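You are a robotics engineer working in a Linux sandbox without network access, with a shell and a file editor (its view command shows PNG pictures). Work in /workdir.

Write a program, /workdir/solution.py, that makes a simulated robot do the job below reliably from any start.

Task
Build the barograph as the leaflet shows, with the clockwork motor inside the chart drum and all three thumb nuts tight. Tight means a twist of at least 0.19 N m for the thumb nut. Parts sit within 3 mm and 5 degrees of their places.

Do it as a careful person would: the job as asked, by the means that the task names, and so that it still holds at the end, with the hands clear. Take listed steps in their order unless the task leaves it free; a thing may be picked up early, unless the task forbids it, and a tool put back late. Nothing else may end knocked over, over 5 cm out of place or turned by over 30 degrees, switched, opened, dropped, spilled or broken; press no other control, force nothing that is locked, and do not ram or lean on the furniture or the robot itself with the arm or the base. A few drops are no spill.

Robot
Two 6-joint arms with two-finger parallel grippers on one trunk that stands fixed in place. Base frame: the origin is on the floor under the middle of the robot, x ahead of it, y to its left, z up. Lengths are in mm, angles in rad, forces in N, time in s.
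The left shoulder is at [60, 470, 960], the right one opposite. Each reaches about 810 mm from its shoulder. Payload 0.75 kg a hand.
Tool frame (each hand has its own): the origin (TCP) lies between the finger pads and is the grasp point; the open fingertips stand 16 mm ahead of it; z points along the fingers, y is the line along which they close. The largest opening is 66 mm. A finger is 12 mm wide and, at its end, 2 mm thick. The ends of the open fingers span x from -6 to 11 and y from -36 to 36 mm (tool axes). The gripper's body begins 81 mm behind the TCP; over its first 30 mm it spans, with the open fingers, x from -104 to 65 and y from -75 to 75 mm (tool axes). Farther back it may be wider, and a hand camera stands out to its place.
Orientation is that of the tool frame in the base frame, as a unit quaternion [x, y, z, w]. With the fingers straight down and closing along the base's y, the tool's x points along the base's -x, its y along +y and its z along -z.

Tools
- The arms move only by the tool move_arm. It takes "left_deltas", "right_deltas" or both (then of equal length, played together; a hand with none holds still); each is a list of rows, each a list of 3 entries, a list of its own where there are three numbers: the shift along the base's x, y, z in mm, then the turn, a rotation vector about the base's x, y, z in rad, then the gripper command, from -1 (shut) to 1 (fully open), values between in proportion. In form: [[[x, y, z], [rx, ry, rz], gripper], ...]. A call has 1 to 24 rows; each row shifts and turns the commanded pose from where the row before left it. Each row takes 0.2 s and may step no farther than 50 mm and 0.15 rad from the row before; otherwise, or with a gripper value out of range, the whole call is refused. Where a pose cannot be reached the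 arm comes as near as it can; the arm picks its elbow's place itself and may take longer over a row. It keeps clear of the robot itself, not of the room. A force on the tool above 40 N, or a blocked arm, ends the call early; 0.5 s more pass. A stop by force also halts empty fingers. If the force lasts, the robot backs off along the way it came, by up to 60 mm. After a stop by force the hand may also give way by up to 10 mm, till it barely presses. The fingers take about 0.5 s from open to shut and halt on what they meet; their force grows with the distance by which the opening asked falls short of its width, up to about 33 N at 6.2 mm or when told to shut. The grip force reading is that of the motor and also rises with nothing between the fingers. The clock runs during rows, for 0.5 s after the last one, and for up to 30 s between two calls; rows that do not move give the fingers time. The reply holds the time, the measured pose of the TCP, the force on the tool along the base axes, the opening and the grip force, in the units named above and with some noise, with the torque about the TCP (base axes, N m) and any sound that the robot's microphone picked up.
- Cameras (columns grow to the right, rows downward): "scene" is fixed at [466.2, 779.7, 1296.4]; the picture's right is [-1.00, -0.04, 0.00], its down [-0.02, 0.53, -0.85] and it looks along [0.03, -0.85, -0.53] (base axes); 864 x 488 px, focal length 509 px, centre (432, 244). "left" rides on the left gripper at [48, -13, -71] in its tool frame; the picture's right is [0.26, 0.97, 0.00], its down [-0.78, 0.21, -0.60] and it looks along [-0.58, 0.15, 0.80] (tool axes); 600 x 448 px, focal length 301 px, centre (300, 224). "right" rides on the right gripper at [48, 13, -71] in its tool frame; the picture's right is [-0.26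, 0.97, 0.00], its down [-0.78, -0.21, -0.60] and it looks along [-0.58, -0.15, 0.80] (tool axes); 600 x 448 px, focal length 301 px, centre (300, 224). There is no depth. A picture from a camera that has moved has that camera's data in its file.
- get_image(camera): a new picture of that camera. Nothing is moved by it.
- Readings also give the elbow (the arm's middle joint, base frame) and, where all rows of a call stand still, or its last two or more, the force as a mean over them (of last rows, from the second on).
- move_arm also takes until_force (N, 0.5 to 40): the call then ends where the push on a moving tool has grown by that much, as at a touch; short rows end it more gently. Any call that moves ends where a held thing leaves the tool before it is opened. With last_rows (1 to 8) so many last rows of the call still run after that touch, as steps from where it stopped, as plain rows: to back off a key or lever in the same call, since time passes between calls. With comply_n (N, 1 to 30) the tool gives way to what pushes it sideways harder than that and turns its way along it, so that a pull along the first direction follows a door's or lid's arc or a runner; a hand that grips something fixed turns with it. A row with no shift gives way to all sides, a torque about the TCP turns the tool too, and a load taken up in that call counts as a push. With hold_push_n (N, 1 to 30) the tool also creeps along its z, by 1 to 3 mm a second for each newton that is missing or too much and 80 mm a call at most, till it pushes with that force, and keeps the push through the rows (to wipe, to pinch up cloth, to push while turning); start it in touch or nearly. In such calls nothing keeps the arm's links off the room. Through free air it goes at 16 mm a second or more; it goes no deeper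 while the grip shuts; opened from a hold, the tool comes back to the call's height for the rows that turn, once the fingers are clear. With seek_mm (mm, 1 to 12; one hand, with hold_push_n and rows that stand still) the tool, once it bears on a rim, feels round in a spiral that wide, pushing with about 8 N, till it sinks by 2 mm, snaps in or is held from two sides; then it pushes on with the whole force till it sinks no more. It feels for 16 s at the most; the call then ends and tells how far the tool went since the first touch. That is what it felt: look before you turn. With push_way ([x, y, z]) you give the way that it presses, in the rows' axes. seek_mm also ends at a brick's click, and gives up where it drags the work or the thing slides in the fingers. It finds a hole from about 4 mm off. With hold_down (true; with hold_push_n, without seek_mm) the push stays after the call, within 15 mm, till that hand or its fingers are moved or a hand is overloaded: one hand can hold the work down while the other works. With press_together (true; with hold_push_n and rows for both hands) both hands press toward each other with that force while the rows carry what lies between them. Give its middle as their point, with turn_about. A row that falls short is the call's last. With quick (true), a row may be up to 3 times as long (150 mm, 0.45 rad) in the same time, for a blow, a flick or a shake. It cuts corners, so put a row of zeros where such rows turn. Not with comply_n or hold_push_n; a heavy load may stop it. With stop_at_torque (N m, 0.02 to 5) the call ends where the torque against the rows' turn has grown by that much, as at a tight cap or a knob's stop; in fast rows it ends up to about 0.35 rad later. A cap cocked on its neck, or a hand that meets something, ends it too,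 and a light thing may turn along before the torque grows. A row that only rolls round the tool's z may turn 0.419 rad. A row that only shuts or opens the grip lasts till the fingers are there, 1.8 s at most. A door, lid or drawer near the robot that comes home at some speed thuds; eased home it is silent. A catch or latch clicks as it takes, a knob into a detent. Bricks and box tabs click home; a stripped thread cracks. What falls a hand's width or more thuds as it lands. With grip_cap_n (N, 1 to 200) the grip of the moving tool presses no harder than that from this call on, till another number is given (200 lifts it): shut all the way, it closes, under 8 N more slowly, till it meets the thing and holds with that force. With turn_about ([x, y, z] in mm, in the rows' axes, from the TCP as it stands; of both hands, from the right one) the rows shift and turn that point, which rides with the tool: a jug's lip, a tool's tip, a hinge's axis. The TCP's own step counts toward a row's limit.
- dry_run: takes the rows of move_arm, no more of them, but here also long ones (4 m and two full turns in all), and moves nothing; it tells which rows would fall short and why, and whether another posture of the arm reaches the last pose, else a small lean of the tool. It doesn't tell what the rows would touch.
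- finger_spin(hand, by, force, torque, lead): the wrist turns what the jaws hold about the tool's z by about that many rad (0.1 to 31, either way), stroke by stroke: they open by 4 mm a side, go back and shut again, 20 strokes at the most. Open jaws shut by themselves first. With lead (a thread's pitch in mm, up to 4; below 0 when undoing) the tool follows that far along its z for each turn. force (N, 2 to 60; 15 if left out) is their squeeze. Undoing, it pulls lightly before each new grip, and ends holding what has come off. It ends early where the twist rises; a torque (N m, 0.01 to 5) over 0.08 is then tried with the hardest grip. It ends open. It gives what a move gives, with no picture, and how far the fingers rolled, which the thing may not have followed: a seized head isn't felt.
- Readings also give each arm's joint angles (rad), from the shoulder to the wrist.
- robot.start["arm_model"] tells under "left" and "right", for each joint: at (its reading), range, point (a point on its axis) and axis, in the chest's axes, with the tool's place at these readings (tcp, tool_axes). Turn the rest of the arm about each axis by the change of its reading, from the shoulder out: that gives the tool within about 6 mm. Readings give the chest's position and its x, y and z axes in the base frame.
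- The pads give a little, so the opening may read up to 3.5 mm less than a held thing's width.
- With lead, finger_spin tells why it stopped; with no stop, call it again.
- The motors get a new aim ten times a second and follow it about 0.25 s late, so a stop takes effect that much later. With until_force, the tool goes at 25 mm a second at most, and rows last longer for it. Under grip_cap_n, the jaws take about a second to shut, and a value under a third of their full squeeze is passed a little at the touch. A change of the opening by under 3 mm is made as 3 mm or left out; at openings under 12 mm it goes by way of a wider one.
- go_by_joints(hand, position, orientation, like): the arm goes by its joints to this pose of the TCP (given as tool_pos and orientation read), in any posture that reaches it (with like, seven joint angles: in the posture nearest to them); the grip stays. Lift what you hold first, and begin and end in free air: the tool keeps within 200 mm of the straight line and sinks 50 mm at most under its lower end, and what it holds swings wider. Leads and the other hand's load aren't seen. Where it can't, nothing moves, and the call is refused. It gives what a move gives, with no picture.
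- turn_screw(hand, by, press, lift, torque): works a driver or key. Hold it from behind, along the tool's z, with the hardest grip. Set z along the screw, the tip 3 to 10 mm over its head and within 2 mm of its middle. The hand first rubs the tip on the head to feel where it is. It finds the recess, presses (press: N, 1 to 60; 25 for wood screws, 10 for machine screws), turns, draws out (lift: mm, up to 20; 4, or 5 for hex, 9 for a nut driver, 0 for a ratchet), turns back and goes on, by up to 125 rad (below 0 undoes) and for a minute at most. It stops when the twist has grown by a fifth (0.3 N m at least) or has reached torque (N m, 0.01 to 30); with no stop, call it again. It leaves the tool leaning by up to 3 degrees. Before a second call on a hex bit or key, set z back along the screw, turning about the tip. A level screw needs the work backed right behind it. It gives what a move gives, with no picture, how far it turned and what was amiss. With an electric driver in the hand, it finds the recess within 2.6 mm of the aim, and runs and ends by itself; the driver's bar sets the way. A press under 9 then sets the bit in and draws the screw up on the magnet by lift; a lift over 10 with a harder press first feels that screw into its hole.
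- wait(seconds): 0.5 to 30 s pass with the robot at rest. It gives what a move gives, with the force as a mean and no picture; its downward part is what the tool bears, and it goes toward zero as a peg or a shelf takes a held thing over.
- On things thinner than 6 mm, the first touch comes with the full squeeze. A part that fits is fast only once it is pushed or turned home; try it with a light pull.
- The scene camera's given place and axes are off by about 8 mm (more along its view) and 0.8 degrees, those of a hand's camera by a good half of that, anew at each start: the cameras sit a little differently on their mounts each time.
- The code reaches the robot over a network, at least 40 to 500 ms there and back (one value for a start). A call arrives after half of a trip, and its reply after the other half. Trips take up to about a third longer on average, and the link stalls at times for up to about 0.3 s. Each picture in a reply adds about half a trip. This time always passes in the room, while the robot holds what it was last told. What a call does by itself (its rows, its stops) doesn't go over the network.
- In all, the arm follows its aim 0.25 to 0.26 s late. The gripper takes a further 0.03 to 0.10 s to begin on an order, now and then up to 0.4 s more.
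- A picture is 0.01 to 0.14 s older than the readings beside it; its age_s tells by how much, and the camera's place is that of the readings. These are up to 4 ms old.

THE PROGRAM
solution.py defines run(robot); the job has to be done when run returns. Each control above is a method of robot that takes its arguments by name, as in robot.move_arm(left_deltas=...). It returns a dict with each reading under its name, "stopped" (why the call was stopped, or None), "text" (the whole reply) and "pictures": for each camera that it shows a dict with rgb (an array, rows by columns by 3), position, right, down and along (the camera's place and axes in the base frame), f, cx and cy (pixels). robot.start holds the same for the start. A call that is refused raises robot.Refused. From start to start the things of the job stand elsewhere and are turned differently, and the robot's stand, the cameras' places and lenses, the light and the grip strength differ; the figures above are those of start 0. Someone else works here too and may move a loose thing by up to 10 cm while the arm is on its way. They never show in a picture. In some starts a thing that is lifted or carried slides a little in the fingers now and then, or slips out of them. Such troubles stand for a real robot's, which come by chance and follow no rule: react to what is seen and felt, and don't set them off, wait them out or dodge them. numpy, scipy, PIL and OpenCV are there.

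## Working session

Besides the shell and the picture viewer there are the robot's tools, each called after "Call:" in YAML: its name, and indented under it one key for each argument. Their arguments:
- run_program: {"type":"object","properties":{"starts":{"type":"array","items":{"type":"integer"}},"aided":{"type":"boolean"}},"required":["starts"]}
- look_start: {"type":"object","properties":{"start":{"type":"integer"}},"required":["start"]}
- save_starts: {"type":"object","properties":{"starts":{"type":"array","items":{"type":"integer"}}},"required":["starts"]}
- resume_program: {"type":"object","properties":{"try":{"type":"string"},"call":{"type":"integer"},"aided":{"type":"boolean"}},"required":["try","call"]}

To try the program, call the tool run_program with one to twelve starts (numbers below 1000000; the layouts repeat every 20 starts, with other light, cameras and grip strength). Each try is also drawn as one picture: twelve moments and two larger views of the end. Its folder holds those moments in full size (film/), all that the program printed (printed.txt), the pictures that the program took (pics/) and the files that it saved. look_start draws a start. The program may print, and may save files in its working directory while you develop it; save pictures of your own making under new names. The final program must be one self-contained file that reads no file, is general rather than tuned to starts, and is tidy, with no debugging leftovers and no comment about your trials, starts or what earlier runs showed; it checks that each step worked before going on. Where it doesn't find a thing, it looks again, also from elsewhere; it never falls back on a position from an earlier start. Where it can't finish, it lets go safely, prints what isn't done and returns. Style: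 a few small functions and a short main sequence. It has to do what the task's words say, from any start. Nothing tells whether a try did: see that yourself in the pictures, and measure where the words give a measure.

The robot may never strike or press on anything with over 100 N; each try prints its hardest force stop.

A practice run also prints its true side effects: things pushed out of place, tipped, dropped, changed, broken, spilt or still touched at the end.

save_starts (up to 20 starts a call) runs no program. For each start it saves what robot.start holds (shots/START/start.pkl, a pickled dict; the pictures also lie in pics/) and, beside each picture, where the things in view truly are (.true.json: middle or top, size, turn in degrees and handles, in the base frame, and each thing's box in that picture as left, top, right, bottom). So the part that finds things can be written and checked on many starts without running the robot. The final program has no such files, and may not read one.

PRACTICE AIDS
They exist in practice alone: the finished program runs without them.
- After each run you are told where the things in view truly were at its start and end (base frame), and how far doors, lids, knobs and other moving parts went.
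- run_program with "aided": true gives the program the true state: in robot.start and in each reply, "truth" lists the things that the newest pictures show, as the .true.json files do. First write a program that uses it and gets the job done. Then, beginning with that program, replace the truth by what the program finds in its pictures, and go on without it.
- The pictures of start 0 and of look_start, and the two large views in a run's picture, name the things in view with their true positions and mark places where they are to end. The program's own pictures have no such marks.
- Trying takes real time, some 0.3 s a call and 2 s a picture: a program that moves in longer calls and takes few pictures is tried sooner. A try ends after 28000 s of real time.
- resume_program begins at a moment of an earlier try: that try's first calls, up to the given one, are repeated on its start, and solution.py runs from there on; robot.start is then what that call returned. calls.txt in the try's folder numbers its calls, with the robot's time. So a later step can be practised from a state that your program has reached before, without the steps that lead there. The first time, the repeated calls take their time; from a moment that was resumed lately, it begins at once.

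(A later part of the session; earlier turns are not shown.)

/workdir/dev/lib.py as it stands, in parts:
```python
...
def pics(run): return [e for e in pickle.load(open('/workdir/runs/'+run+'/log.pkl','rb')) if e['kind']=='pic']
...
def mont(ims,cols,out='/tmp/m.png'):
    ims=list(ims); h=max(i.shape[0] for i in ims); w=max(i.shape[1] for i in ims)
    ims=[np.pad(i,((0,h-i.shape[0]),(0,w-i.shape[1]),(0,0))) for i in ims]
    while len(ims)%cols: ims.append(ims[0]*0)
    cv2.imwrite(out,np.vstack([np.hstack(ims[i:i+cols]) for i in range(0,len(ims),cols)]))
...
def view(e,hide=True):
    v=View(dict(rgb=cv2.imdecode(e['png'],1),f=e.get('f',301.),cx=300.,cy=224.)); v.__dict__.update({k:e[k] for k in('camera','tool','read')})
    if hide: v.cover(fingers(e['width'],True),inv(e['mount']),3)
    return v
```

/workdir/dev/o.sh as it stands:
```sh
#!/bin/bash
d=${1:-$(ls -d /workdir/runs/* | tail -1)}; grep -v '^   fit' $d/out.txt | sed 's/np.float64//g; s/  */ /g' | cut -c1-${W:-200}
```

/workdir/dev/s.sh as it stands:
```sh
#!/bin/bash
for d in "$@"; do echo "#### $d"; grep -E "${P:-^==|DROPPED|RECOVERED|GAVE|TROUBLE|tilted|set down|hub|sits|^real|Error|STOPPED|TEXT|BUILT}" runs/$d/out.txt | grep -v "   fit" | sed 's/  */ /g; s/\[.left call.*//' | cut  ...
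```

View /tmp/m.png

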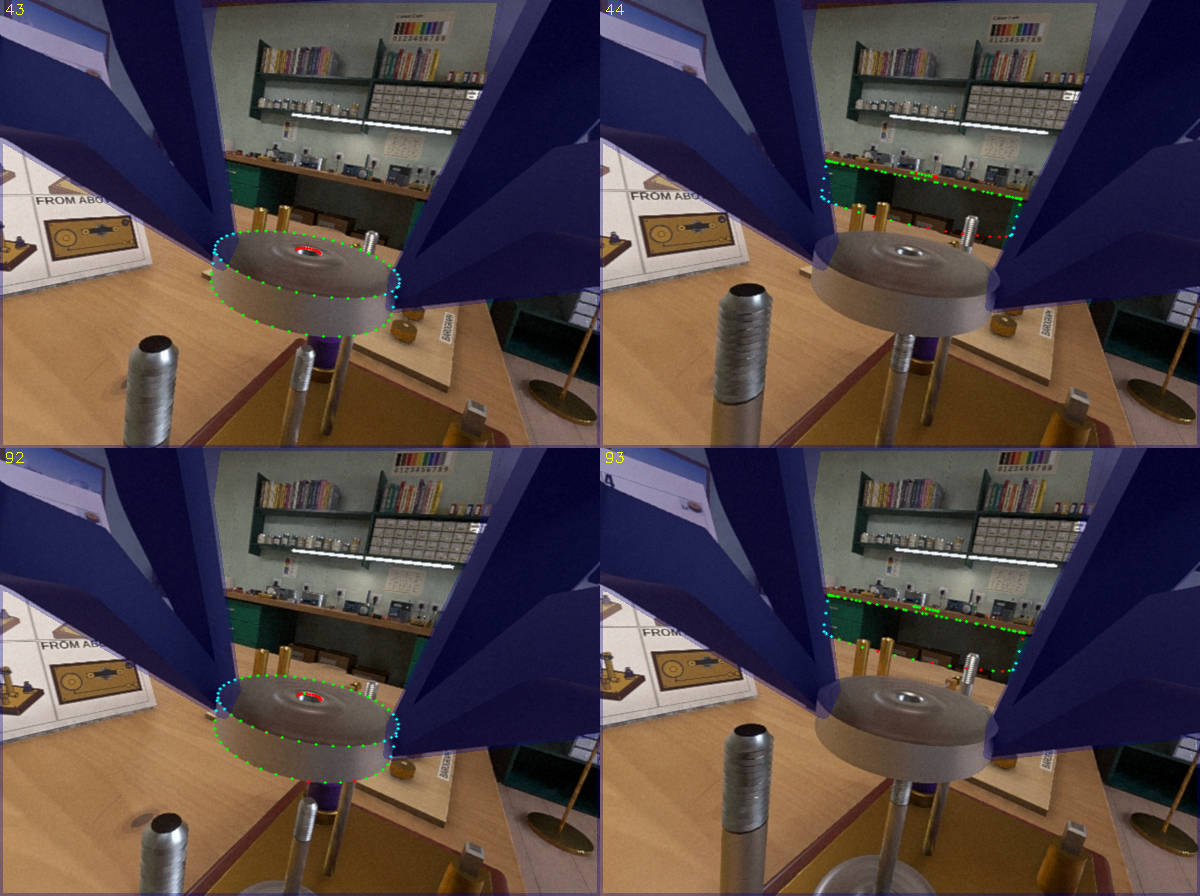

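```bash
cd /workdir; for s in 23 37; do grep -B9 "TROUBLE.*not where" runs/038_start$s/out.txt | cut -c1-170; done; cat > dev/t.py <<'E'
exec(open('dev/lib.py').read())
ims=[]
for r,I in (('038_start23',(41,57,73)),('038_start37',(58,))):
    P=pics(r)
    for i in I:
        e=P[i]; v=view(e); im=None
        for x in e['truth']:
            if 'capsule' in x['name']:
                c=np.array(x['centre'])-6*Z; print(r,i,c)
        ims.append(v.rgb[::-1,::-1,::-1])
mont(ims,2)
E
python3 dev/t.py
```

```text
 sits True [0.53, 0.53, 0.27] [-0.32 -0.33 -9.29  1.04 -1.54  0.  ] ('[ 0.  0. 53.] yaw -36.0 tilt 0;', ([468.0, -49.0, 812.0], -90.0))
CHECKPOINT 01 call 162
-- real 935 cpu 168
== capsule (20, -25) left cost 8.9 [-75.   42.5] [-75.   42.5] True call 162
   fit 095 pic 41 reach_for n=2 share 0.09 moved [-0.04  0.09  0.24 -0.02  0.01 -0.  ] sd [0.49 0.6  0.58 0.27 0.28 0.  ]
   fit 096 pic 41 reach_for n=2 share 0.07 moved [-1.92 -1.22 -0.97  0.01 -0.    0.  ] sd [0.56 0.75 0.67 0.27 0.28 0.  ]
   fit 097 pic 41 reach_for n=2 share 0.67 moved [30.58  4.41 -0.56 -0.49  0.27  0.  ] sd [0.23 0.24 0.24 0.27 0.3  0.  ]
   fit 098 pic 41 reach_for n=2 share 0.14 moved [ 2.51 -5.1   1.91 22.22 28.82  0.  ] sd [0.54 1.09 0.82 0.47 0.42 0.  ]
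   fit 099 pic 41 reach_for n=2 share 0.18 moved [ 9.97 -9.37  6.09 33.87  6.55  0.  ] sd [1.47 1.84 1.34 1.51 0.62 0.  ]
!! TROUBLE fit the capsule is not where it was pic 42 fit 99 ['left call 167 t 341 at [547.05 341.36 808.76] F [1.8 0.6 3.5] M [-0.08  0.09 -0.21] w 65.5 f 0.1', 'right c
--
   peaks pillar 0.308@669,-311,749 0.291@663,-371,748 0.102@675,-328,743 0.099@406,-292,758 0.094@398,-22,770 0.088@703,-310,743 0.084@380,-70,779
   tilted set()
CHECKPOINT survey221 call 221
== capsule (20, -25) right cost 32.6 [82.5  7.5] [52.5  7.5] True call 221
   fit 103 pic 57 reach_for n=2 share 0.12 moved [-0.1   0.55 -0.64  0.   -0.   -0.  ] sd [0.26 0.24 0.8  0.28 0.28 0.  ]
   fit 104 pic 57 reach_for n=2 share 0.12 moved [-8.7   0.27  0.84  0.03 -0.01  0.  ] sd [0.24 0.22 0.78 0.28 0.28 0.  ]
   fit 105 pic 57 reach_for n=2 share 0.15 moved [-7.88 17.51  3.05 -0.14 -0.09  0.  ] sd [0.2  0.4  0.69 0.61 0.62 0.  ]
   fit 106 pic 57 reach_for n=2 share 0.21 moved [-6.   17.65  1.16 -0.41 -8.41 -0.  ] sd [0.24 0.46 0.73 1.15 1.37 0.  ]
   fit 107 pic 57 reach_for n=2 share 0.23 moved [ -6.6   18.5    5.23  -4.81 -16.72   0.  ] sd [0.19 0.41 0.6  0.81 1.16 0.  ]
!! TROUBLE fit the capsule is not where it was pic 58 fit 107 ['left call 224 t 396 at [329.7  400.44 999.92] F [ 7.5 -3.6  1.8] M [-0.08 -0.17 -0.02] w 65.5 f 0.0', 'rig
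--
   peaks pillar 0.298@668,-311,750 0.295@663,-371,749 0.075@704,-298,736 0.063@667,220,739 0.063@453,95,775 0.062@576,-468,750 0.059@638,194,752
   tilted set()
CHECKPOINT survey279 call 279
== capsule (20, -25) left cost 33.0 [-75.  45.] [-75.  45.] True call 279
   fit 111 pic 73 reach_for n=2 share 0.14 moved [-0.08 -0.25 -1.29 -0.03  0.02  0.  ] sd [0.31 0.45 0.47 0.26 0.27 0.  ]
   fit 112 pic 73 reach_for n=2 share 0.14 moved [-0.47  1.32 -2.08 -0.02  0.    0.  ] sd [0.24 0.38 0.38 0.26 0.26 0.  ]
   fit 113 pic 73 reach_for n=2 share 0.15 moved [-25.55 -20.4   -0.4    0.01   0.05   0.  ] sd [0.28 0.8  0.56 0.52 0.52 0.  ]
   fit 114 pic 73 reach_for n=2 share 0.12 moved [ 2.64 -1.64 -0.18 -9.59 -0.19 -0.  ] sd [0.45 0.62 0.59 0.82 0.91 0.  ]
   fit 115 pic 73 reach_for n=2 share 0.28 moved [18.03 -2.24  4.23 -0.23 41.    0.  ] sd [0.96 1.17 0.99 0.45 0.26 0.  ]
!! TROUBLE fit the capsule is not where it was pic 74 fit 115 ['left call 283 t 582 at [506.88  82.78 819.26] F [0.6 0.6 3.7] M [-0.06  0.12 -0.2 ] w 65.5 f 0.1', 'right 
   peaks pillar 0.325@651,-281,747 0.316@647,-221,747 0.118@665,-218,755 0.109@682,-283,744 0.107@395,-235,752 0.097@640,-204,747 0.084@801,217,737
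   tilted set()
CHECKPOINT survey230 call 230
== capsule (20, -25) left cost 10.3 [-135.   40.] [-75.  40.] True call 230
   fit 108 pic 58 reach_for n=2 share 0.12 moved [-1.28 -0.93 -2.31  0.02 -0.    0.  ] sd [0.25 0.44 0.47 0.26 0.27 0.  ]
   fit 109 pic 58 reach_for n=2 share 0.14 moved [ 9.7   1.77 -1.23 -0.03  0.01  0.  ] sd [0.23 0.33 0.39 0.28 0.27 0.  ]
   fit 110 pic 58 reach_for n=2 share 0.54 moved [22.02 13.51 12.29 -0.29 -0.05 -0.  ] sd [0.09 0.19 0.17 0.47 0.36 0.  ]
   fit 111 pic 58 reach_for n=2 share 0.24 moved [  8.55  -2.    -0.16  -5.55 -12.63  -0.  ] sd [0.28 0.47 0.44 0.68 0.56 0.  ]
   fit 112 pic 58 reach_for n=2 share 0.24 moved [10.32  0.3   0.77 -5.86 -9.56 -0.  ] sd [0.24 0.38 0.41 0.84 0.64 0.  ]
!! TROUBLE fit the capsule is not where it was pic 59 fit 112 ['left call 235 t 494 at [464.1  124.99 833.93] F [ 3.3 -1.5  2.8] M [ 0.08  0.16 -0.17] w 65.9 f 0.1', 'rig
038_start23 41 [479. 193. 748.]
038_start23 41 [475. 263. 748.]
038_start23 41 [554. 197. 748.]
038_start23 41 [550. 267. 748.]
038_start23 41 [576. 340. 748.]
038_start23 57 [479. 193. 748.]
038_start23 57 [475. 263. 748.]
038_start23 57 [554. 197. 748.]
038_start23 57 [550. 267. 748.]
038_start23 57 [576. 340. 748.]
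038_start23 73 [479. 193. 748.]
038_start23 73 [475. 263. 748.]
038_start23 73 [554. 197. 748.]
038_start23 73 [550. 267. 748.]
038_start23 73 [576. 340. 748.]
038_start37 58 [477. 246. 748.]
038_start37 58 [475. 316. 748.]
038_start37 58 [552. 248. 748.]
038_start37 58 [550. 318. 748.]
038_start37 58 [546. 385. 748.]
```

View /tmp/m.png

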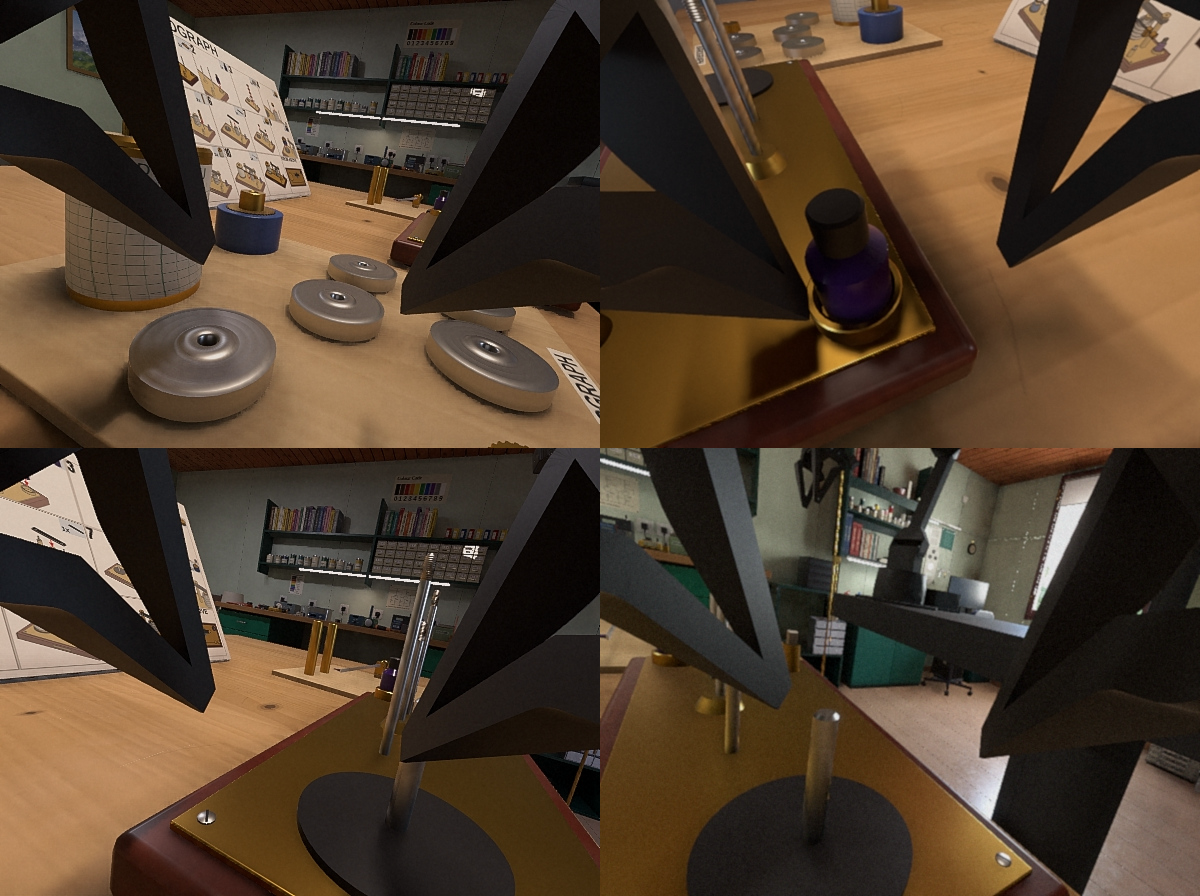

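```bash
cd /workdir; for s in 23 37; do echo "## $s"; grep -E "^survey|^   capsule|peaks capsule" runs/038_start$s/out.txt | sed 's/np.float64//; s/array//g; s/  */ /g' | cut -c1-190; done
```

```text
## 23
survey room 152.0 call 94
 capsule (([547.8, 336.1, 748.4]), (0.0), ([ 2., -1.]))
 capsule (([480.6, 192.9, 748.3]), (0.0), ([ 2., -0.]))
 capsule (([551.7, 266.7, 747.6]), (0.0), ([ 2., -0.]))
 capsule (([556.2, 197.2, 746.6]), (0.0), ([2., 0.]))
 capsule (([477. , 262.4, 748.5]), (0.0), ([ 2., -1.]))
 peaks capsule 0.227@547,336,748 0.212@480,192,748 0.198@551,266,747 0.180@556,197,746 0.180@477,262,748 0.111@672,201,762 0.094@629,71,765
survey room 152.0 call 221
 capsule (([479.7, 193.3, 749.9]), (0.0), ([1., 0.]))
 capsule (([551.7, 266.3, 747.5]), (0.0), ([ 2., -1.]))
 capsule (([555.6, 196.7, 747.7]), (0.0), ([ 2., -0.]))
 capsule (([476.9, 262.8, 749. ]), (0.0), ([ 2., -0.]))
 capsule (([ 530.9, -184.2, 740.6]), (0.0), ([ 52., -377.]))
 peaks capsule 0.215@479,193,749 0.196@551,266,747 0.193@577,340,747 0.183@555,196,747 0.181@476,262,749 0.111@672,201,762 0.101@657,203,745
survey room 152.0 call 279
 capsule (([479.5, 194.1, 751.8]), (0.0), ([1., 1.]))
 capsule (([477. , 262.4, 749.3]), (0.0), ([ 2., -1.]))
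 capsule (([551.3, 266.7, 748.5]), (0.0), ([ 1., -0.]))
 capsule (([554.2, 197.1, 749.9]), (0.0), ([0., 0.]))
 capsule (([507.8, 77.6, 764.4]), (0.0), ([ 29., -115.]))
 peaks capsule 0.212@479,194,751 0.210@476,262,749 0.193@577,340,747 0.191@551,266,748 0.180@554,197,749 0.113@656,203,746 0.098@507,77,764
survey room 152.0 call 336
 capsule (([476.8, 262.8, 747.9]), (0.0), ([ 2., -0.]))
 capsule (([577.7, 340.1, 747.6]), (0.0), ([2., 0.]))
 capsule (([480.6, 193.2, 748.4]), (0.0), ([2., 0.]))
 capsule (([551.5, 266.6, 747.3]), (0.0), ([ 2., -0.]))
 capsule (([554.9, 197. , 748.3]), (0.0), ([1., 0.]))
 peaks capsule 0.217@476,262,747 0.217@577,340,747 0.205@480,193,748 0.179@551,266,747 0.173@554,197,748 0.137@658,202,744 0.127@675,202,760
## 37
survey room 152.0 call 94
 capsule (([468.8, 325.7, 747.1]), (0.0), ([-6., 10.]))
 capsule (([541.3, 399.4, 745.3]), (0.0), ([-8., 11.]))
 capsule (([544. , 329.7, 746.4]), (0.0), ([-6., 12.]))
 capsule (([471. , 256.1, 749.8]), (0.0), ([-6., 10.]))
 capsule (([546.2, 259. , 748.1]), (0.0), ([-6., 11.]))
 peaks capsule 0.161@468,325,747 0.148@541,399,745 0.140@543,329,746 0.137@470,256,749 0.120@648,262,746 0.117@546,258,748 0.085@547,136,767
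survey room 152.0 call 230
 capsule (([461.7, 122.4, 773.1]), (0.0), ([ -15., -124.]))
 capsule (([469. , 325.9, 747.6]), (0.0), ([-6., 10.]))
 capsule (([544.2, 329.5, 746.4]), (0.0), ([-6., 11.]))
 capsule (([539.1, 396.4, 746.1]), (0.0), ([-7., 11.]))
 capsule (([470.9, 256.6, 749.7]), (0.0), ([-6., 11.]))
 peaks capsule 0.180@461,122,773 0.163@468,325,747 0.160@544,329,746 0.155@539,396,746 0.151@470,256,749 0.128@546,259,746 0.119@648,262,746
survey room 152.0 call 290
 capsule (([545.8, 259.5, 747.3]), (0.0), ([-6., 11.]))
 capsule (([543.6, 329.1, 746.9]), (0.0), ([-6., 11.]))
 capsule (([472. , 255.6, 745. ]), (0.0), ([-5., 10.]))
 capsule (([537.8, 395.6, 746.7]), (0.0), ([-8., 11.]))
 capsule (([467.6, 326.3, 749.2]), (0.0), ([-7., 10.]))
 peaks capsule 0.177@461,116,767 0.175@545,259,747 0.166@543,329,746 0.156@471,255,744 0.156@537,395,746 0.136@467,326,749 0.092@646,263,748
survey room 152.0 call 357
 capsule (([469.4, 325.5, 747.9]), (0.0), ([-6., 10.]))
 capsule (([472.5, 256.2, 747.5]), (0.0), ([-4., 10.]))
 capsule (([546.2, 258.7, 748.2]), (0.0), ([-6., 11.]))
 capsule (([536.1, 397.4, 746.8]), (0.0), ([-7., 11.]))
 capsule (([544.5, 329.2, 746. ]), (0.0), ([-6., 11.]))
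 peaks capsule 0.186@469,325,747 0.177@472,256,747 0.152@546,258,748 0.152@536,397,746 0.119@544,329,746 0.101@650,263,741 0.087@642,365,752
```

```bash
cd /workdir; W=170 dev/s.sh 038_start34 | tail -32; grep -E "^survey|^   pen|peaks pen" runs/038_start34/out.txt | sed 's/np.float64//; s/array//g; s/  */ /g' | cut -c1-190
```

```text
 sits True [0.64, 0.64, 0.64] [ 0.24 0.1 -0.06 0.18 -0.04 -0. ] ('[-1.5 -0.3 76. ] yaw -61.0 tilt 0;', ([422.0, -49.0, 812.0], -89.0))
== beam (20, -25) right cost 2.1 [90.02 0. ] [90.94 0. ] True call 729
 sits True [0.72, 0.72, 0.72] [-0.11 -0.26 -0.75 0.35 0.19 0.26] ('[ -1.5 -1.3 126. ] yaw -89.0 tilt 0;', ([422.0, -49.0, 812.0], -89.0))
== nut (20, -83) right cost 0.1 [22.5 0. ] [45. 0.] True call 768
 hub 0.008
 hub 0.004
 sits True [0.67, 0.67, 0.34] [-0.07 -0.19 -8.85 -0.08 -0.25 -0. ] ('[ -0.4 57.7 105. ] yaw -101.0 tilt 0; [ -0.5 -0.4 143. ] yaw -64.0 tilt 0;', ([422.0, -49.0, 812.0], 
 sits True [0.62, 0.62, 0.63] [-0.15 -0.02 0.47 -0.51 0.1 -0. ] ('[ -0.4 57.7 105. ] yaw -101.0 tilt 0; [ -0.5 -0.4 137. ] yaw -76.0 tilt 0;', ([423.0, -50.0, 812.0], -89
== nut (20, 33) left cost 4.4 [30. 20.] [-52.5 20. ] True call 957
 hub 0.001
 hub 0.000
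 sits True [0.63, 0.63, 0.65] [ 0.33 0.2 0.04 -0.26 -0.48 -0. ] ('[ -0.4 -58.3 105. ] yaw -101.0 tilt 0; [ -0.4 -0.3 143. ] yaw -173.0 tilt 0;', ([423.0, -50.0, 812.0], -
 sits True [0.63, 0.63, 0.64] [ 0.03 -0. -0.12 -0.26 0.36 0. ] ('[ -0.4 -58.3 105. ] yaw -101.0 tilt 0; [ -0.4 -0.3 137. ] yaw 178.0 tilt 0;', ([423.0, -50.0, 812.0], -89
== motor (3, 103) left cost 3.3 [-30. 20.] [-37.5 20. ] True call 1194
 STOPPED 1207 stopped in row 5 (left hand): the held thing left the tool; the commanded pose is now the measured one
 TEXT 1207 stopped in row 5 (left hand): the held thing left the tool; the commanded pose is now the measured one
!! TROUBLE fit stopped in row 5 (left hand): the held thing left the tool; the commanded pose is now the measured one pic 230 fit 1077 
 tilted set()
== motor (3, 103) left cost 3.6 [-7.5 20. ] [-45. 20.] True call 1261
 sits True [0.7, 0.7, 0.7] [-0.01 0.35 -0.35 -0.27 0.3 0. ] ('[ 0.2 0.1 57. ] yaw -133.0 tilt 0;', ([534.0, -49.0, 812.0], -91.0))
== drum (3, 103) left cost 3.3 [-15. 22.5] [-45. 22.5] True call 1302
 sits True [0.69, 0.69, 0.69] [-0.33 0.47 1.08 -0.12 -0.01 -0. ] ('[ 0.2 0.1 81. ] yaw -121.0 tilt 0;', ([534.0, -49.0, 812.0], -91.0))
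!! TROUBLE fit no pen is found within reach pic 267 fit 1224 
 tilted set()
!! TROUBLE fit no pen is found within reach pic 282 fit 1227 
 tilted set()
!! TROUBLE fit no pen is found within reach pic 297 fit 1230 
 tilted set()
== pen (-45, -105) right cost 7.5 [89.52 17.5 ] [88.89 17.5 ] True call 1488
 sits True [0.48, 0.46, 0.47] [-0.14 -0.19 -1.26 0.11 0.92 0.75] ('[ 1.3 85.2 70. ] yaw -91.0 tilt 0;', ([534.0, -49.0, 812.0], -91.0))
BUILT
real 9165 s cpu 861 s calls 1527 pics 322
survey room 152.0 call 96
 pen (([ 546.6, -450. , 753.4]), (-1.0), ([ -6., -88.]))
 peaks pen 0.192@546,-449,753 0.108@614,-30,745 0.105@611,-14,745 0.105@725,-213,751 0.105@728,-228,746 0.100@739,-207,744 0.099@611,19,745
survey room 152.0 call 236
 pen (([ 549.1, -450.2, 753.1]), (-1.1), ([ -5., -88.]))
 peaks pen 0.193@549,-450,753 0.114@488,-148,745 0.111@464,-174,769 0.101@733,-201,745 0.090@491,-132,746 0.078@547,-399,754 0.076@557,-464,740
survey room 152.0 call 1261
 pen (([563.2, -38.4, 775.5]), (-3.4), ([ 11., 325.]))
 peaks pen 0.200@563,-38,775 0.182@548,-451,753 0.122@606,-18,745 0.114@722,-212,751 0.111@729,-226,745 0.105@582,10,763 0.104@611,20,740
survey room 152.0 call 1390
 pen (([612.9, 20.9, 739.3]), (-0.1), ([ 61., 384.]))
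 peaks pen 0.201@612,20,739 0.183@549,-451,752 0.160@575,41,770 0.157@586,27,763 0.123@554,-69,768 0.118@719,-212,753 0.111@733,-204,744
survey room 152.0 call 1440
 pen (([586.2, 21.7, 762.9]), (0.5), ([ 34., 385.]))
 peaks pen 0.184@586,21,762 0.179@604,-3,747 0.173@548,-450,752 0.151@605,17,745 0.115@612,-21,738 0.103@570,24,766 0.095@703,-206,738
survey room 152.0 call 1488
 pen (([ 548.3, -450.9, 753.7]), (-0.5), ([ -4., -88.]))
 peaks pen 0.202@548,-450,753 0.174@554,-62,774 0.147@578,-45,765 0.143@575,-77,772 0.142@616,19,738 0.129@737,-193,746 0.116@572,-28,769
```

```bash
cd /workdir; sed -n '/CHECKPOINT survey290/,$p' runs/038_start37/out.txt | grep -vE "peaks|^   [a-z]+ \(|   fit" | sed 's/  */ /g' | cut -c1-200 | head -40; grep "^cal" runs/038_start*/out.txt | sed 's/  */ /g' | cut -c1-200
```

```text
CHECKPOINT survey290 call 290
== capsule (20, -25) left cost 8.9 [-82.5 40. ] [-75. 40.] True call 290
 picked left call 303 t 638 at [536.06 400.43 799. ] F [ 6.7 -0.6 -6.4] M [ 0.07 -0.11 0.16] w 50.6 f 33.3 held [ 9.9 0. 18.46] from [538.44 395.57 745.81]
 STOPPED 304 stopped in row 5 (left hand): the held thing left the tool; the commanded pose is now the measured one
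 TEXT 304 heard: thud
 TEXT 304 stopped in row 5 (left hand): the held thing left the tool; the commanded pose is now the measured one
!! TROUBLE fit stopped in row 5 (left hand): the held thing left the tool; the commanded pose is now the measured one pic 76 fit 125 ['left call 305 t 641 at [535.04 402.54 911.43] F [-3.8 -0.7 -0.6] 
CHECKPOINT trouble305 call 305
Trouble: stopped in row 5 (left hand): the held thing left the tool; the commanded pose is now the measured one
survey room 152.0 call 357
 tilted set()
CHECKPOINT survey357 call 357
== capsule (20, -25) left cost 8.9 [-90. 40.] [-75. 40.] True call 357
 picked left call 370 t 773 at [532. 399.59 797.62] F [ 4.2 1. -5.1] M [ 0.06 -0.14 0.18] w 50.9 f 33.0 held [ 9.92 0. 17.29] from [536.18 396.67 745.91]
 m 93 [ 7.41 6.25 35.35] tilt [-0.31 0.3 ] held [10.04 -0.06 17.62] w 50.9 q [0.62, 0.62, 0.62, 0.52, 0.52, 0.52] [0.5]
 m 94 [ 2.32 7.01 22.47] tilt [ 0.3 -0.21] held [10.7 -0.8 17.52] w 50.9 q [0.59, 0.58, 0.63, 0.51, 0.51, 0.52] [0.0]
 m 95 [ 1.4 5.83 44.72] tilt [-0.02 -2.52] held [-8.11 -0.22 -6.85] w 50.9 q [0.59, 0.59, 0.65, 0.38, 0.41, 0.41] [0.0]
 m 96 [ 6.45 -4.8 22.91] tilt [-0.11 -2. ] held [-7.18 0.06 0.74] w 50.7 q [0.27, 0.58, 0.58, 0.39, 0.38, 0.39] [0.6]
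 m 97 [ 6.25 -3.23 12.26] tilt [-0.06 -1.62] held [-4.67 0.3 4.81] w 50.9 q [0.36, 0.43, 0.56, 0.47, 0.47, 0.47] [3.2]
 STOPPED 383 stopped in row 7 (left hand): the held thing left the tool; the commanded pose is now the measured one
!! TROUBLE fit stopped in row 7 (left hand): the held thing left the tool; the commanded pose is now the measured one pic 98 fit 173 ['left call 384 t 804 at [496.21 17.65 816.5 ] F [ 0.4 -2. -1.8] M 
CHECKPOINT trouble384 call 384
Trouble: stopped in row 7 (left hand): the held thing left the tool; the commanded pose is now the measured one
Traceback (most recent call last):
 File "solution.py", line 1339, in run
 try: main(Spy(robot))
 ~~~~^^^^^^^^^^^^
 File "solution.py", line 1375, in main
 assemble(Bench(robot))
 ~~~~~~~~^^^^^^^^^^^^^^
 File "solution.py", line 1199, in assemble
 bench.build_next()
 ~~~~~~~~~~~~~~~~^^
 File "solution.py", line 1267, in g
 out = f(self, *a, **k)
 File "solution.py", line 1267, in g
 out = f(self, *a, **k)
 File "solution.py", line 1084, in build_next
 self.retry(8, self.fit, seat)
 ~~~~~~~~~~^^^^^^^^^^^^^^^^^^^
runs/038_start20/out.txt:cal left 7 [584.14 -61.44 -0.01] [0.3 2.6 0.3 2.2 0.4 2.3 1.6 0.9 2.5 2.1]
runs/038_start20/out.txt:cal right 7 [592.59 -52. -0. ] [0.8 2.7 0.6 3. 0.3 2.4 3.4 1.6 2.4 3.8 0.8 2.1 0.9 1.8 0.9 2. 2.5 0.9 1.6 2.3]
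runs/038_start23/out.txt:cal left 7 [599. -43.45 0.01] [0.5 1.8 0.5 1.5 0.6 1.9 2.1 1.4 1.7 1.3]
runs/038_start23/out.txt:cal right 7 [593.02 -49.52 -0. ] [0.5 1.8 0.4 1.5 0.5 1.9 2.3 1.3 1.5 1.4 0.5 1.6 0.6 1.1 0.6 2. 1.2 1.4 1.4 1.4]
runs/038_start26/out.txt:cal left 7 [547.81 -39.92 0.01] [1. 1.4 0.9 1. 1. 1.1 2.7 1.6 1.5 1.1]
runs/038_start26/out.txt:cal right 7 [541.31 -47. 0. ] [1. 1.8 1. 1.9 1.3 1.9 1.8 2.5 2.7 2.4 0.8 1.2 0.9 1.1 1. 2. 1.3 3.3 3.5 1.6]
runs/038_start29/out.txt:cal left 7 [550.02 -44.17 0.01] [0.8 1.9 0.8 1.2 0.8 1.9 1.2 0.8 1.7 1.9]
runs/038_start29/out.txt:cal right 7 [540.87 -52.66 -0.01] [0.9 1.9 0.8 1.2 0.8 1.9 1.3 0.8 1.7 1.9 0.5 1.6 0.6 1. 0.9 2.6 1.4 1.4 2.1 0.8]
runs/038_start30/out.txt:cal left 7 [552.88 -45.65 0. ] [0.7 1.8 0.4 1.4 0.7 1.1 2.5 1.6 1.3 1.7]
runs/038_start30/out.txt:cal right 7 [547.56 -51.33 -0. ] [0.8 2.2 0.6 1.9 1. 1.9 1.8 2.4 2. 2.1 0.8 1.5 0.8 1.6 1. 1.6 1.6 3.7 3.2 1.6]
runs/038_start34/out.txt:cal left 7 [535.61 -54.88 -0.01] [0.9 0.4 0.6 0.9 0.6 0.7 1.2 1.3 2.1 0.8]
runs/038_start34/out.txt:cal right 7 [538.98 -52.22 0. ] [0.9 0.6 0.7 0.9 0.8 1.1 0.6 1.7 2.5 1.2 0.5 2. 0.6 2.3 0.6 1.8 1.5 2.8 2.5 1.8]
runs/038_start36/out.txt:cal left 7 [539.17 -59.57 -0.01] [0.3 2.1 0.3 1.7 0.4 1.9 1.9 1.2 2.1 1.5]
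runs/038_start36/out.txt:cal right 7 [543.13 -55.63 -0.01] [0.3 2.1 0.3 1.7 0.3 1.8 2.4 1.2 2.1 1.7 0.3 2.5 0.4 1.2 0.4 1.4 1.5 1.3 1.3 0.8]
runs/038_start37/out.txt:cal left 7 [586.59 5.61 -0. ] [0.9 0.8 0.8 2. 1.1 1.5 2.7 1.6 2.4 1.6]
runs/038_start37/out.txt:cal right 7 [591.95 11.48 0.01] [0.9 1. 0.8 2.2 1.1 1.4 2.3 1.8 2.6 2.1 0.6 1.5 0.8 1.5 0.7 1.1 1.4 2.5 3.3 2.3]
```

```bash
cd /workdir; cat > dev/far.py <<'E'
import re,glob,sys,numpy as np
from itertools import groupby
pat=re.compile(r'fit (\d+) pic (\d+) (\w+) n=(\d+) share ([\d.]+) moved \[([^\]]*)\]')
for f in sorted(sum((glob.glob('runs/%s_*/out.txt'%a) for a in sys.argv[2:]),[])):
    R=[(int(m[2]),m[3],int(m[4]),float(m[5]),np.array(m[6].split(),float)) for m in map(pat.search,open(f)) if m]
    for (pic,who,n),g in groupby(R,lambda r:r[:3]):
        g=list(g)
        if who!=sys.argv[1]: continue
        best=g[0]
        for k,r in enumerate(g[1:]):
            if r[3]>best[3]+(.06 if k else .03): best=r
        d=best[4]-g[0][4]
        if np.linalg.norm(d[:3])>3 or np.linalg.norm(d[3:])>3: print(f[5:16],pic,'n',n,[r[3] for r in g],best[4].round(1))
E
python3 dev/far.py see_load 030 031 032 033 034 035 036 037 038 | cut -c1-150; ls runs | tail -50 | tr '\n' ' '
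```

```text
036_start3/ 135 n 2 [0.29, 0.37, 0.64] [-11.2  -2.9   3.   -2.2   8.    0. ]
036_start3/ 136 n 2 [0.37, 0.34, 0.63] [-7.7 -2.1  1.7 -1.8  7.1 -0. ]
036_start3/ 143 n 2 [0.3, 0.31, 0.68] [-12.6  -2.9   2.9  -2.4   9.9  -0. ]
036_start3/ 144 n 2 [0.38, 0.38, 0.72] [-7.8 -2.1  1.5 -1.8  6.7 -0.1]
036_start3/ 150 n 2 [0.44, 0.44, 0.74] [-7.2 -2.   0.9 -1.6  5.9 -0. ]
036_start3/ 151 n 2 [0.4, 0.4, 0.74] [-8.3 -2.4  1.4 -2.   6.8 -0. ]
037_start15 58 n 2 [0.47, 0.45, 0.69] [ -3.    0.1 -12.8   0.1   1.5  -0. ]
037_start15 59 n 2 [0.48, 0.48, 0.65] [-6.7 -0.3  1.2 -0.2  5.7 -0.1]
037_start15 60 n 2 [0.51, 0.38, 0.68] [-8.1 -1.   1.7 -0.7  5.5 -0.1]
037_start15 61 n 2 [0.38, 0.38, 0.65] [ 9.6  1.6  0.5  1.2 -6.5  0.2]
037_start15 64 n 2 [0.37, 0.37, 0.65] [-7.4 -2.7  1.2 -1.9  4.9 -0. ]
037_start15 65 n 2 [0.43, 0.34, 0.7] [-7.6 -1.3  0.7 -1.   5.2  0.1]
037_start15 102 n 2 [0.32, 0.32, 0.51] [-0.1  7.5 -1.   4.1  0.1  0. ]
037_start15 115 n 2 [0.56, 0.56, 0.7] [-0.1  0.2 -2.5  0.1  0.  -0. ]
037_start15 116 n 2 [0.57, 0.56, 0.68] [-0.1  0.4 -2.4  0.2  0.1 -0. ]
038_start20 44 n 2 [0.58, 0.58, 0.58, 0.66] [-0.   0.1 22.4  2.5 -0.5 -0. ]
038_start20 49 n 2 [0.26, 0.28, 0.47, 0.48] [ 0.5 -3.1 -2.   1.1  1.  -0. ]
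038_start20 78 n 2 [0.14, 0.12, 0.7, 0.66] [-1.5  0.8  0.2  3.8  7.   0. ]
038_start20 79 n 2 [0.14, 0.09, 0.66, 0.16] [-1.8  1.   0.5  4.9  9.2  0.1]
038_start20 93 n 2 [0.63, 0.63, 0.63, 0.7] [ 0.1  0.4 26.3  2.7 -0.3 -0. ]
038_start26 87 n 2 [0.1, 0.17, 0.63, 0.63] [ 0.5 -1.9 -8.3 -0.1 -0.1 -0. ]
038_start30 61 n 2 [0.56, 0.57, 0.57, 0.69] [-0.2  0.  18.2 -1.7  2.3  0. ]
038_start30 62 n 2 [0.22, 0.37, 0.46, 0.62] [ 0.6  0.7 -3.1 -1.5  1.5 -0. ]
038_start30 63 n 2 [0.2, 0.55, 0.44, 0.56] [ 0.1  0.  -3.6 -1.8  1.6 -0. ]
038_start30 67 n 2 [0.33, 0.33, 0.44, 0.3] [-1.2 -1.6 -5.3  4.4 -4.7  0.1]
038_start34 72 n 2 [0.25, 0.6, 0.61, 0.62] [-0.  -0.1 -2.7 -0.5 -0.6  0. ]
038_start34 90 n 2 [0.56, 0.56, 0.56, 0.63] [ -0.2   0.8 -38.5   1.1   0.4  -0. ]
038_start34 94 n 2 [0.56, 0.56, 0.24, 0.65] [-0.2 -0.1 20.7 -0.9  2.3 -0. ]
038_start34 97 n 2 [0.28, 0.38, 0.48, 0.63] [ 0.8  0.5 -4.4 -1.2  2.4 -0. ]
038_start34 98 n 2 [0.21, 0.4, 0.42, 0.58] [-0.2 -0.1 -3.9 -1.3  1.9 -0. ]
038_start34 99 n 2 [0.2, 0.3, 0.4, 0.23] [ 2.7  1.6 -0.9 -0.4  0.4 -0. ]
038_start34 171 n 3 [0.52, 0.51, 0.54, 0.65] [ 0.4  0.7 -5.6  1.1  0.   0.3]
038_start36 132 n 2 [0.45, 0.52, 0.49, 0.49] [ 1.1  1.7  0.4  1.3 -0.5  0. ]
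038_start36 153 n 3 [0.55, 0.56, 0.69, 0.58] [ 0.3 -1.1  0.9 -4.  -0.   0. ]
038_start37 95 n 2 [0.59, 0.59, 0.59, 0.65] [-0.   1.5 30.2  2.  -0.9 -0. ]
038_start37 96 n 2 [0.18, 0.27, 0.58, 0.58] [ 0.2 -4.6 -6.4  3.9  0.8 -0. ]
038_start37 97 n 2 [0.2, 0.36, 0.43, 0.56] [ 0.2 -0.9 -4.8  3.   0.1 -0. ]
012_start7 012_start9 013_start1 014_start1 015_start1 016_start1 017_start1 018_start1 019_start1 020_start1 021_start1 022_start1 023_start0 023_start9 024_start9 025_start0 026_start0 027_start1 027_start12 027_start2 027_start4 027_start5 027_start7 028_start1 028_start11 028_start13 028_start2 028_start4 028_start5 028_start7 028_start8 029_start8 030_start8 031_start11 032_start11 033_start8 034_start8 035_start2 036_start3 036_start6 037_start15 037_start9 038_start20 038_start23 038_start26 038_start29 038_start30 038_start34 038_start36 038_start37 
```

```bash
cd /workdir; grep -B16 -A3 "TROUBLE.*closed to" runs/038_start29/out.txt | sed 's/  */ /g' | cut -c1-220; echo; grep -B14 -A12 "TROUBLE.*between" runs/038_start36/out.txt | sed 's/  */ /g' | cut -c1-200
```

```text
 fit 971 pic 205 sits n=46 share 0.60 moved [ 0.08 -0.12 0.29 0.03 0.02 0. ] sd [0.46 0.4 0.72 0.55 0.54 0. ]
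 fit 972 pic 205 sits n=46 share 0.60 moved [-0.03 -0.16 0.43 0.32 0.17 -0. ] sd [0.7 0.6 1.03 1.59 1.44 0. ]
 sits True [0.6, 0.6, 0.6] [-0.03 -0.16 0.43 0.32 0.17 -0. ] ('[ -0.1 57.7 105. ] yaw -107.0 tilt 0; [ -1.1 -0.4 137. ] yaw -106.0 tilt 0;', ([411.0, -48.0, 812.0], -92.0))
CHECKPOINT 11 call 991
-- real 5914 cpu 592
== nut_flipped (20, 33) right cost 13.0 [90. 52.5] [-90. -37.5] [ 400.87 -622.66 740. ] call 991
 fit 973 pic 206 reach_for n=4 share 0.11 moved [-0.24 1.76 -1.59 -0.01 0.02 0. ] sd [0.22 0.85 0.54 0.28 0.28 0. ]
 fit 974 pic 206 reach_for n=4 share 0.16 moved [ 3.8 -3.19 -2.34 0.04 -0.02 -0. ] sd [0.15 0.59 0.41 0.28 0.27 0. ]
 fit 975 pic 206 reach_for n=4 share 0.28 moved [ 9.92 31.22 9.5 0.04 -0.05 -0. ] sd [0.35 1.38 0.48 0.57 0.58 0. ]
 fit 976 pic 206 reach_for n=4 share 0.37 moved [ -8.64 3.97 1.9 -24.87 1.43 -0. ] sd [0.3 1.26 0.62 0.61 0.75 0. ]
 fit 977 pic 206 reach_for n=4 share 0.23 moved [ 17.25 9.45 0.58 -41.3 -3.6 -0. ] sd [0.4 1.12 0.62 0.67 0.91 0. ]
 fit 978 pic 207 reach_for n=4 share 0.09 moved [ 1.8 0.18 0.37 -0.01 -0. -0. ] sd [0.26 0.91 0.55 0.28 0.28 0. ]
 fit 979 pic 207 reach_for n=4 share 0.07 moved [-0.79 2.24 1.18 -0.01 -0.01 0. ] sd [0.28 0.98 0.59 0.28 0.28 0. ]
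 fit 980 pic 207 reach_for n=4 share 0.12 moved [ 10.94 -11.62 -3.38 0.06 -0.04 -0. ] sd [0.19 0.71 0.43 0.56 0.61 0. ]
 fit 981 pic 207 reach_for n=4 share 0.40 moved [ -5.06 3.73 3.2 -21.32 1.73 -0. ] sd [0.33 1.15 0.48 0.64 0.75 0. ]
 fit 982 pic 207 reach_for n=4 share 0.41 moved [ -5.11 3.51 3.29 -21.38 1.74 -0. ] sd [0.32 1.19 0.49 0.64 0.74 0. ]
!! TROUBLE fit the right hand closed to 0 mm instead of 26 mm pic 208 fit 982 ['left call 1001 t 1572 at [329.5 399.55 998.3 ] F [ 7.2 -2.1 0.8] M [-0.04 -0.27 -0.01] w 38.9 f 0.1', 'right call 1001 t 1932 at [ 387.22 -2
CHECKPOINT trouble1001 call 1001
Trouble: the right hand closed to 0 mm instead of 26 mm
 fit 983 pic 208 see_plinth n=46 share 0.58 moved [ 0.39 -0.82 -0.5 -0.04 -0.16 -0.01] sd [0.22 0.1 0.16 0.08 0.12 0.1 ]

 fit 978 pic 190 see_plinth n=46 share 0.53 moved [ 0.32 -0.12 -0.86 -0.01 -0.32 -0. ] sd [0.12 0.17 0.22 0.07 0.07 0.06]
 fit 979 pic 190 see_plinth n=46 share 0.53 moved [ 0.33 -0.14 -0.88 -0.02 -0.32 -0.01] sd [0.12 0.17 0.22 0.07 0.07 0.06]
 fit 980 pic 190 see_plinth n=46 share 0.53 moved [ 0.37 -0.18 -0.93 -0.04 -0.36 -0.02] sd [0.12 0.18 0.22 0.07 0.07 0.06]
 m 190 [ 0.55 -0.08 -7.77] tilt [-0.18 0.4 ] held [ 5.35 0.01 18.65] w 24.7 q [0.56, 0.23, 0.56, 0.53, 0.53, 0.53] [1.1]
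 fit 981 pic 191 see_plinth n=46 share 0.58 moved [-0.47 -0.41 -0.88 0.19 0.01 -0.13] sd [0.12 0.09 0.18 0.08 0.1 0.06]
 fit 982 pic 191 see_plinth n=46 share 0.58 moved [-0.47 -0.41 -0.87 0.19 0.01 -0.13] sd [0.12 0.09 0.18 0.08 0.1 0.06]
 fit 983 pic 191 see_plinth n=46 share 0.58 moved [-0.48 -0.4 -0.9 0.22 0.03 -0.12] sd [0.12 0.09 0.18 0.09 0.1 0.06]
 fit 984 pic 191 sits n=50 share 0.63 moved [ 0.05 0.36 -0.14 -0.07 -0.09 -0. ] sd [0.51 0.34 0.72 0.54 0.53 0. ]
 fit 985 pic 191 sits n=50 share 0.63 moved [ 0.05 0.36 -0.14 -0.07 -0.09 -0. ] sd [0.51 0.34 0.72 0.54 0.53 0. ]
 fit 986 pic 191 sits n=50 share 0.65 moved [ 0.08 0.37 -0.03 -0.29 -0.52 -0. ] sd [0.77 0.53 1.03 1.43 1.29 0. ]
 sits True [0.63, 0.63, 0.65] [ 0.08 0.37 -0.03 -0.29 -0.52 -0. ] ('[ 0.4 -57.6 105. ] yaw -64.0 tilt 0; [ -0.6 0.3 143. ] yaw -75.0 tilt 0;', ([419.0, -50.0, 812.0], -91.0))
 fit 987 pic 192 see_nut n=4 share 0.18 moved [-1.06 -0.66 -0.11 0.01 -0. 0. ] sd [0.39 0.28 0.96 0.17 0.17 0. ]
 fit 988 pic 192 see_nut n=4 share 0.20 moved [0.61 0.09 1.33 0. 0. 0. ] sd [0.36 0.25 0.9 0.17 0.17 0. ]
 fit 989 pic 192 see_nut n=4 share 0.24 moved [ 0.32 -0.08 2.35 -0.02 0.01 -0. ] sd [0.39 0.29 0.93 0.41 0.41 0. ]
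!! TROUBLE tighten the nut is not seen between the fingers pic 193 fit 989 ['left call 940 t 2097 at [330.13 400.35 999.99] F [ 7.6 -3.7 -0.3] M [-0.01 -0.22 -0.01] w 65.7 f 0.0', 'right call 940 t 21
CHECKPOINT trouble940 call 940
Trouble: the nut is not seen between the fingers
 fit 990 pic 193 see_plinth n=46 share 0.62 moved [ 0.56 0.69 -0.01 -0.01 0.2 -0.12] sd [0.23 0.1 0.15 0.09 0.12 0.11]
 fit 991 pic 193 see_plinth n=46 share 0.62 moved [ 0.56 0.69 -0.01 -0.01 0.2 -0.12] sd [0.23 0.1 0.15 0.09 0.12 0.11]
 fit 992 pic 193 see_plinth n=46 share 0.62 moved [ 0.46 0.69 -0.03 -0.02 0.29 -0.13] sd [0.24 0.1 0.15 0.09 0.13 0.12]
 fit 993 pic 194 see_nut n=4 share 0.63 moved [-0.02 -0.57 2.96 0. 0. 0. ] sd [0.25 0.2 0.49 0.17 0.17 0. ]
 fit 994 pic 194 see_nut n=4 share 0.63 moved [-0.02 -0.57 2.96 0. 0. 0. ] sd [0.25 0.2 0.49 0.17 0.17 0. ]
 fit 995 pic 194 see_nut n=4 share 0.66 moved [-0.28 -0.77 3.47 -0. 0.04 0. ] sd [0.27 0.22 0.5 0.39 0.38 0. ]
 fit 996 pic 195 see_nut n=4 share 0.61 moved [-0.25 -0.31 0.52 -0.01 0.01 0. ] sd [0.24 0.18 0.43 0.17 0.17 0. ]
 fit 997 pic 195 see_nut n=4 share 0.61 moved [-0.26 -0.32 0.54 -0.01 0. 0. ] sd [0.24 0.18 0.43 0.17 0.17 0. ]
 fit 998 pic 195 see_nut n=4 share 0.61 moved [-0.32 -0.36 0.63 -0.04 0.03 0. ] sd [0.26 0.21 0.45 0.39 0.39 0. ]
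 fit 999 pic 196 see_nut n=4 share 0.66 moved [0.13 0.22 0.37 0. 0.01 0. ] sd [0.23 0.18 0.38 0.17 0.17 0. ]
```

```bash
cd /workdir; W=190 dev/s.sh 038_start29 | tail -42;  cat > dev/t.py <<'E'
exec(open('dev/lib.py').read())
ims=[]
for r,I in (('038_start29',(206,207)),('038_start36',(192,194))):
    P=pics(r)
    for i in I:
        e=P[i]; v=view(e); im=None
        for x in e['truth']:
            if 'nut' in x['name']: print(r,i,x['centre'],x['tilt'], e['tool'][:3,3])
        ims.append(v.rgb[::-1,::-1,::-1])
mont(ims,2)
E
python3 dev/t.py
```

```text
DROPPED from 66 nut
!! TROUBLE fit dropped on purpose pic 98 fit 464 
 tilted {('thumb nut', (406.0, -300.0, 765.0), -94.0, 33)}
== nut (20, -25) right cost 0.1 [22.5 0. ] [45. 0.] True call 441
 hub -0.009
 hub 0.059
== nut (20, -25) right cost 0.5 [45. 0.] [45. 0.] True call 446
 hub 0.030
 hub 0.008
 sits True [0.57, 0.57, 0.22] [-0.34 -0.04 -3.49 0.06 -0.39 -0. ] ('[ 0.6 -0.4 111. ] yaw -93.0 tilt 0;', ([418.0, -44.0, 812.0], -89.0))
 sits True [0.56, 0.56, 0.34] [-0.3 -0.32 -0.74 1.22 -1.52 -0. ] ('[ 0. 0. 105.] yaw -105.0 tilt 0;', ([416.0, -46.0, 812.0], -90.0))
== pillar (20, 33) right cost 3.2 [15. 17.5] [52.5 17.5] True call 648
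 sits True [0.6, 0.6, 0.61] [ 0.33 0.66 -0.71 -0.44 0.54 0. ] ('[ 0. 1. 76.] yaw -59.0 tilt 0;', ([416.0, -46.0, 812.0], -90.0))
== pillar (20, -83) right cost 0.4 [7.5 0. ] [52.5 0. ] True call 703
 sits True [0.63, 0.63, 0.63] [-0.16 0.04 0.15 0.18 -0.41 0. ] ('[-1. 0. 76.] yaw -60.0 tilt 0;', ([416.0, -46.0, 812.0], -90.0))
== beam (20, -25) right cost 2.0 [86.15 0. ] [89.42 0. ] True call 742
 sits True [0.6, 0.6, 0.61] [-0.1 -0.11 -0.16 0.01 0.87 0.09] ('[ 0. 0. 126.] yaw -90.0 tilt 0;', ([416.0, -46.0, 812.0], -90.0))
== nut (20, -83) left cost 5.5 [30. 20.] [-7.5 20. ] [374.89 -26.73 769.39] call 779
 hub 0.001
 hub 0.001
 set down left call 802 t 1561 at [373.84 -24.91 831.39] F [-0.6 1.6 -4.9] M [-0.19 -0.14 -0.1 ] w 38.9 f 0.0 nut [374.74 -25.62 769.08]
== nut (20, -83) right cost 3.9 [15. 20.] [45. 20.] True call 802
 hub 0.008
 hub -0.003
 sits True [0.63, 0.63, 0.3] [-0.21 -0.4 -9.04 0.34 -0.5 0. ] ('[ 0. 58. 105.] yaw -105.0 tilt 0; [ 0. 0. 143.] yaw -93.0 tilt 0;', ([416.0, -46.0, 812.0], -90.0))
 sits True [0.6, 0.6, 0.6] [-0.03 -0.16 0.43 0.32 0.17 -0. ] ('[ -0.1 57.7 105. ] yaw -107.0 tilt 0; [ -1.1 -0.4 137. ] yaw -106.0 tilt 0;', ([411.0, -48.0, 812.0], -92.0))
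== nut_flipped (20, 33) right cost 13.0 [90. 52.5] [-90. -37.5] [ 400.87 -622.66 740. ] call 991
!! TROUBLE fit the right hand closed to 0 mm instead of 26 mm pic 208 fit 982 
 tilted {('thumb nut', (405.0, -300.0, 765.0), -94.0, 32)}
== nut (20, 33) right cost 2.1 [ 0. 10.] [52.5 10. ] True call 1055
 hub -0.014
 hub 0.012
 sits True [0.66, 0.66, 0.67] [ 0.06 -0.04 -0.07 -0.47 0.04 0. ] ('[ -0.1 -0.3 143. ] yaw -37.0 tilt 0; [ -0.1 -58.3 105. ] yaw -107.0 tilt 0;', ([411.0, -48.0, 812.0], -92.0))
 sits True [0.6, 0.6, 0.62] [ 0.01 -0.09 -0.06 -0.52 0.21 -0. ] ('[ 0.4 0.4 137. ] yaw -50.0 tilt 0; [ 0.4 -57.6 105. ] yaw -105.0 tilt 0;', ([407.0, -48.0, 812.0], -91.0))
== motor (3, 103) left cost 3.5 [-22.5 22.5] [-37.5 22.5] True call 1282
 sits True [0.63, 0.63, 0.64] [-0.4 -0.19 0.57 0.21 -0.45 0. ] ('[ 0.2 -0.9 57. ] yaw -104.0 tilt 0;', ([536.0, -47.0, 812.0], -91.0))
== drum (3, 103) left cost 3.6 [-15. 25.] [-37.5 25. ] True call 1323
 sits True [0.65, 0.65, 0.65] [-0.9 0.19 1.11 -0.04 -0. 0. ] ('[ 0.2 0.1 81. ] yaw -112.0 tilt 0;', ([536.0, -47.0, 812.0], -91.0))
== pen (-45, -105) right cost 7.9 [86.72 20. ] [88.43 20. ] True call 1362
 sits True [0.47, 0.47, 0.48] [ 0.03 -0.37 -0.15 0.52 -0.77 1.37] ('[ 1.3 85.2 70. ] yaw -91.0 tilt 0;', ([536.0, -47.0, 812.0], -91.0))
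BUILT
real 8323 s cpu 790 s calls 1402 pics 282
038_start29 206 [405.0, -300.0, 765.0] 32 [ 397.14 -305.03  820.92]
038_start29 206 [430.0, -74.0, 845.0] 0 [ 397.14 -305.03  820.92]
038_start29 206 [427.0, -132.0, 877.0] 0 [ 397.14 -305.03  820.92]
038_start29 207 [405.0, -300.0, 765.0] 32 [ 395.73 -283.57  820.15]
038_start29 207 [430.0, -74.0, 845.0] 0 [ 395.73 -283.57  820.15]
038_start29 207 [427.0, -132.0, 877.0] 0 [ 395.73 -283.57  820.15]
038_start36 192 [439.0, -75.0, 845.0] 0 [442.2  -20.46 918.07]
038_start36 192 [438.0, -133.0, 877.0] 0 [442.2  -20.46 918.07]
038_start36 192 [439.0, -17.0, 883.0] 0 [442.2  -20.46 918.07]
038_start36 194 [439.0, -75.0, 845.0] 0 [442.79 -21.44 918.47]
038_start36 194 [438.0, -133.0, 877.0] 0 [442.79 -21.44 918.47]
038_start36 194 [439.0, -17.0, 883.0] 0 [442.79 -21.44 918.47]
```

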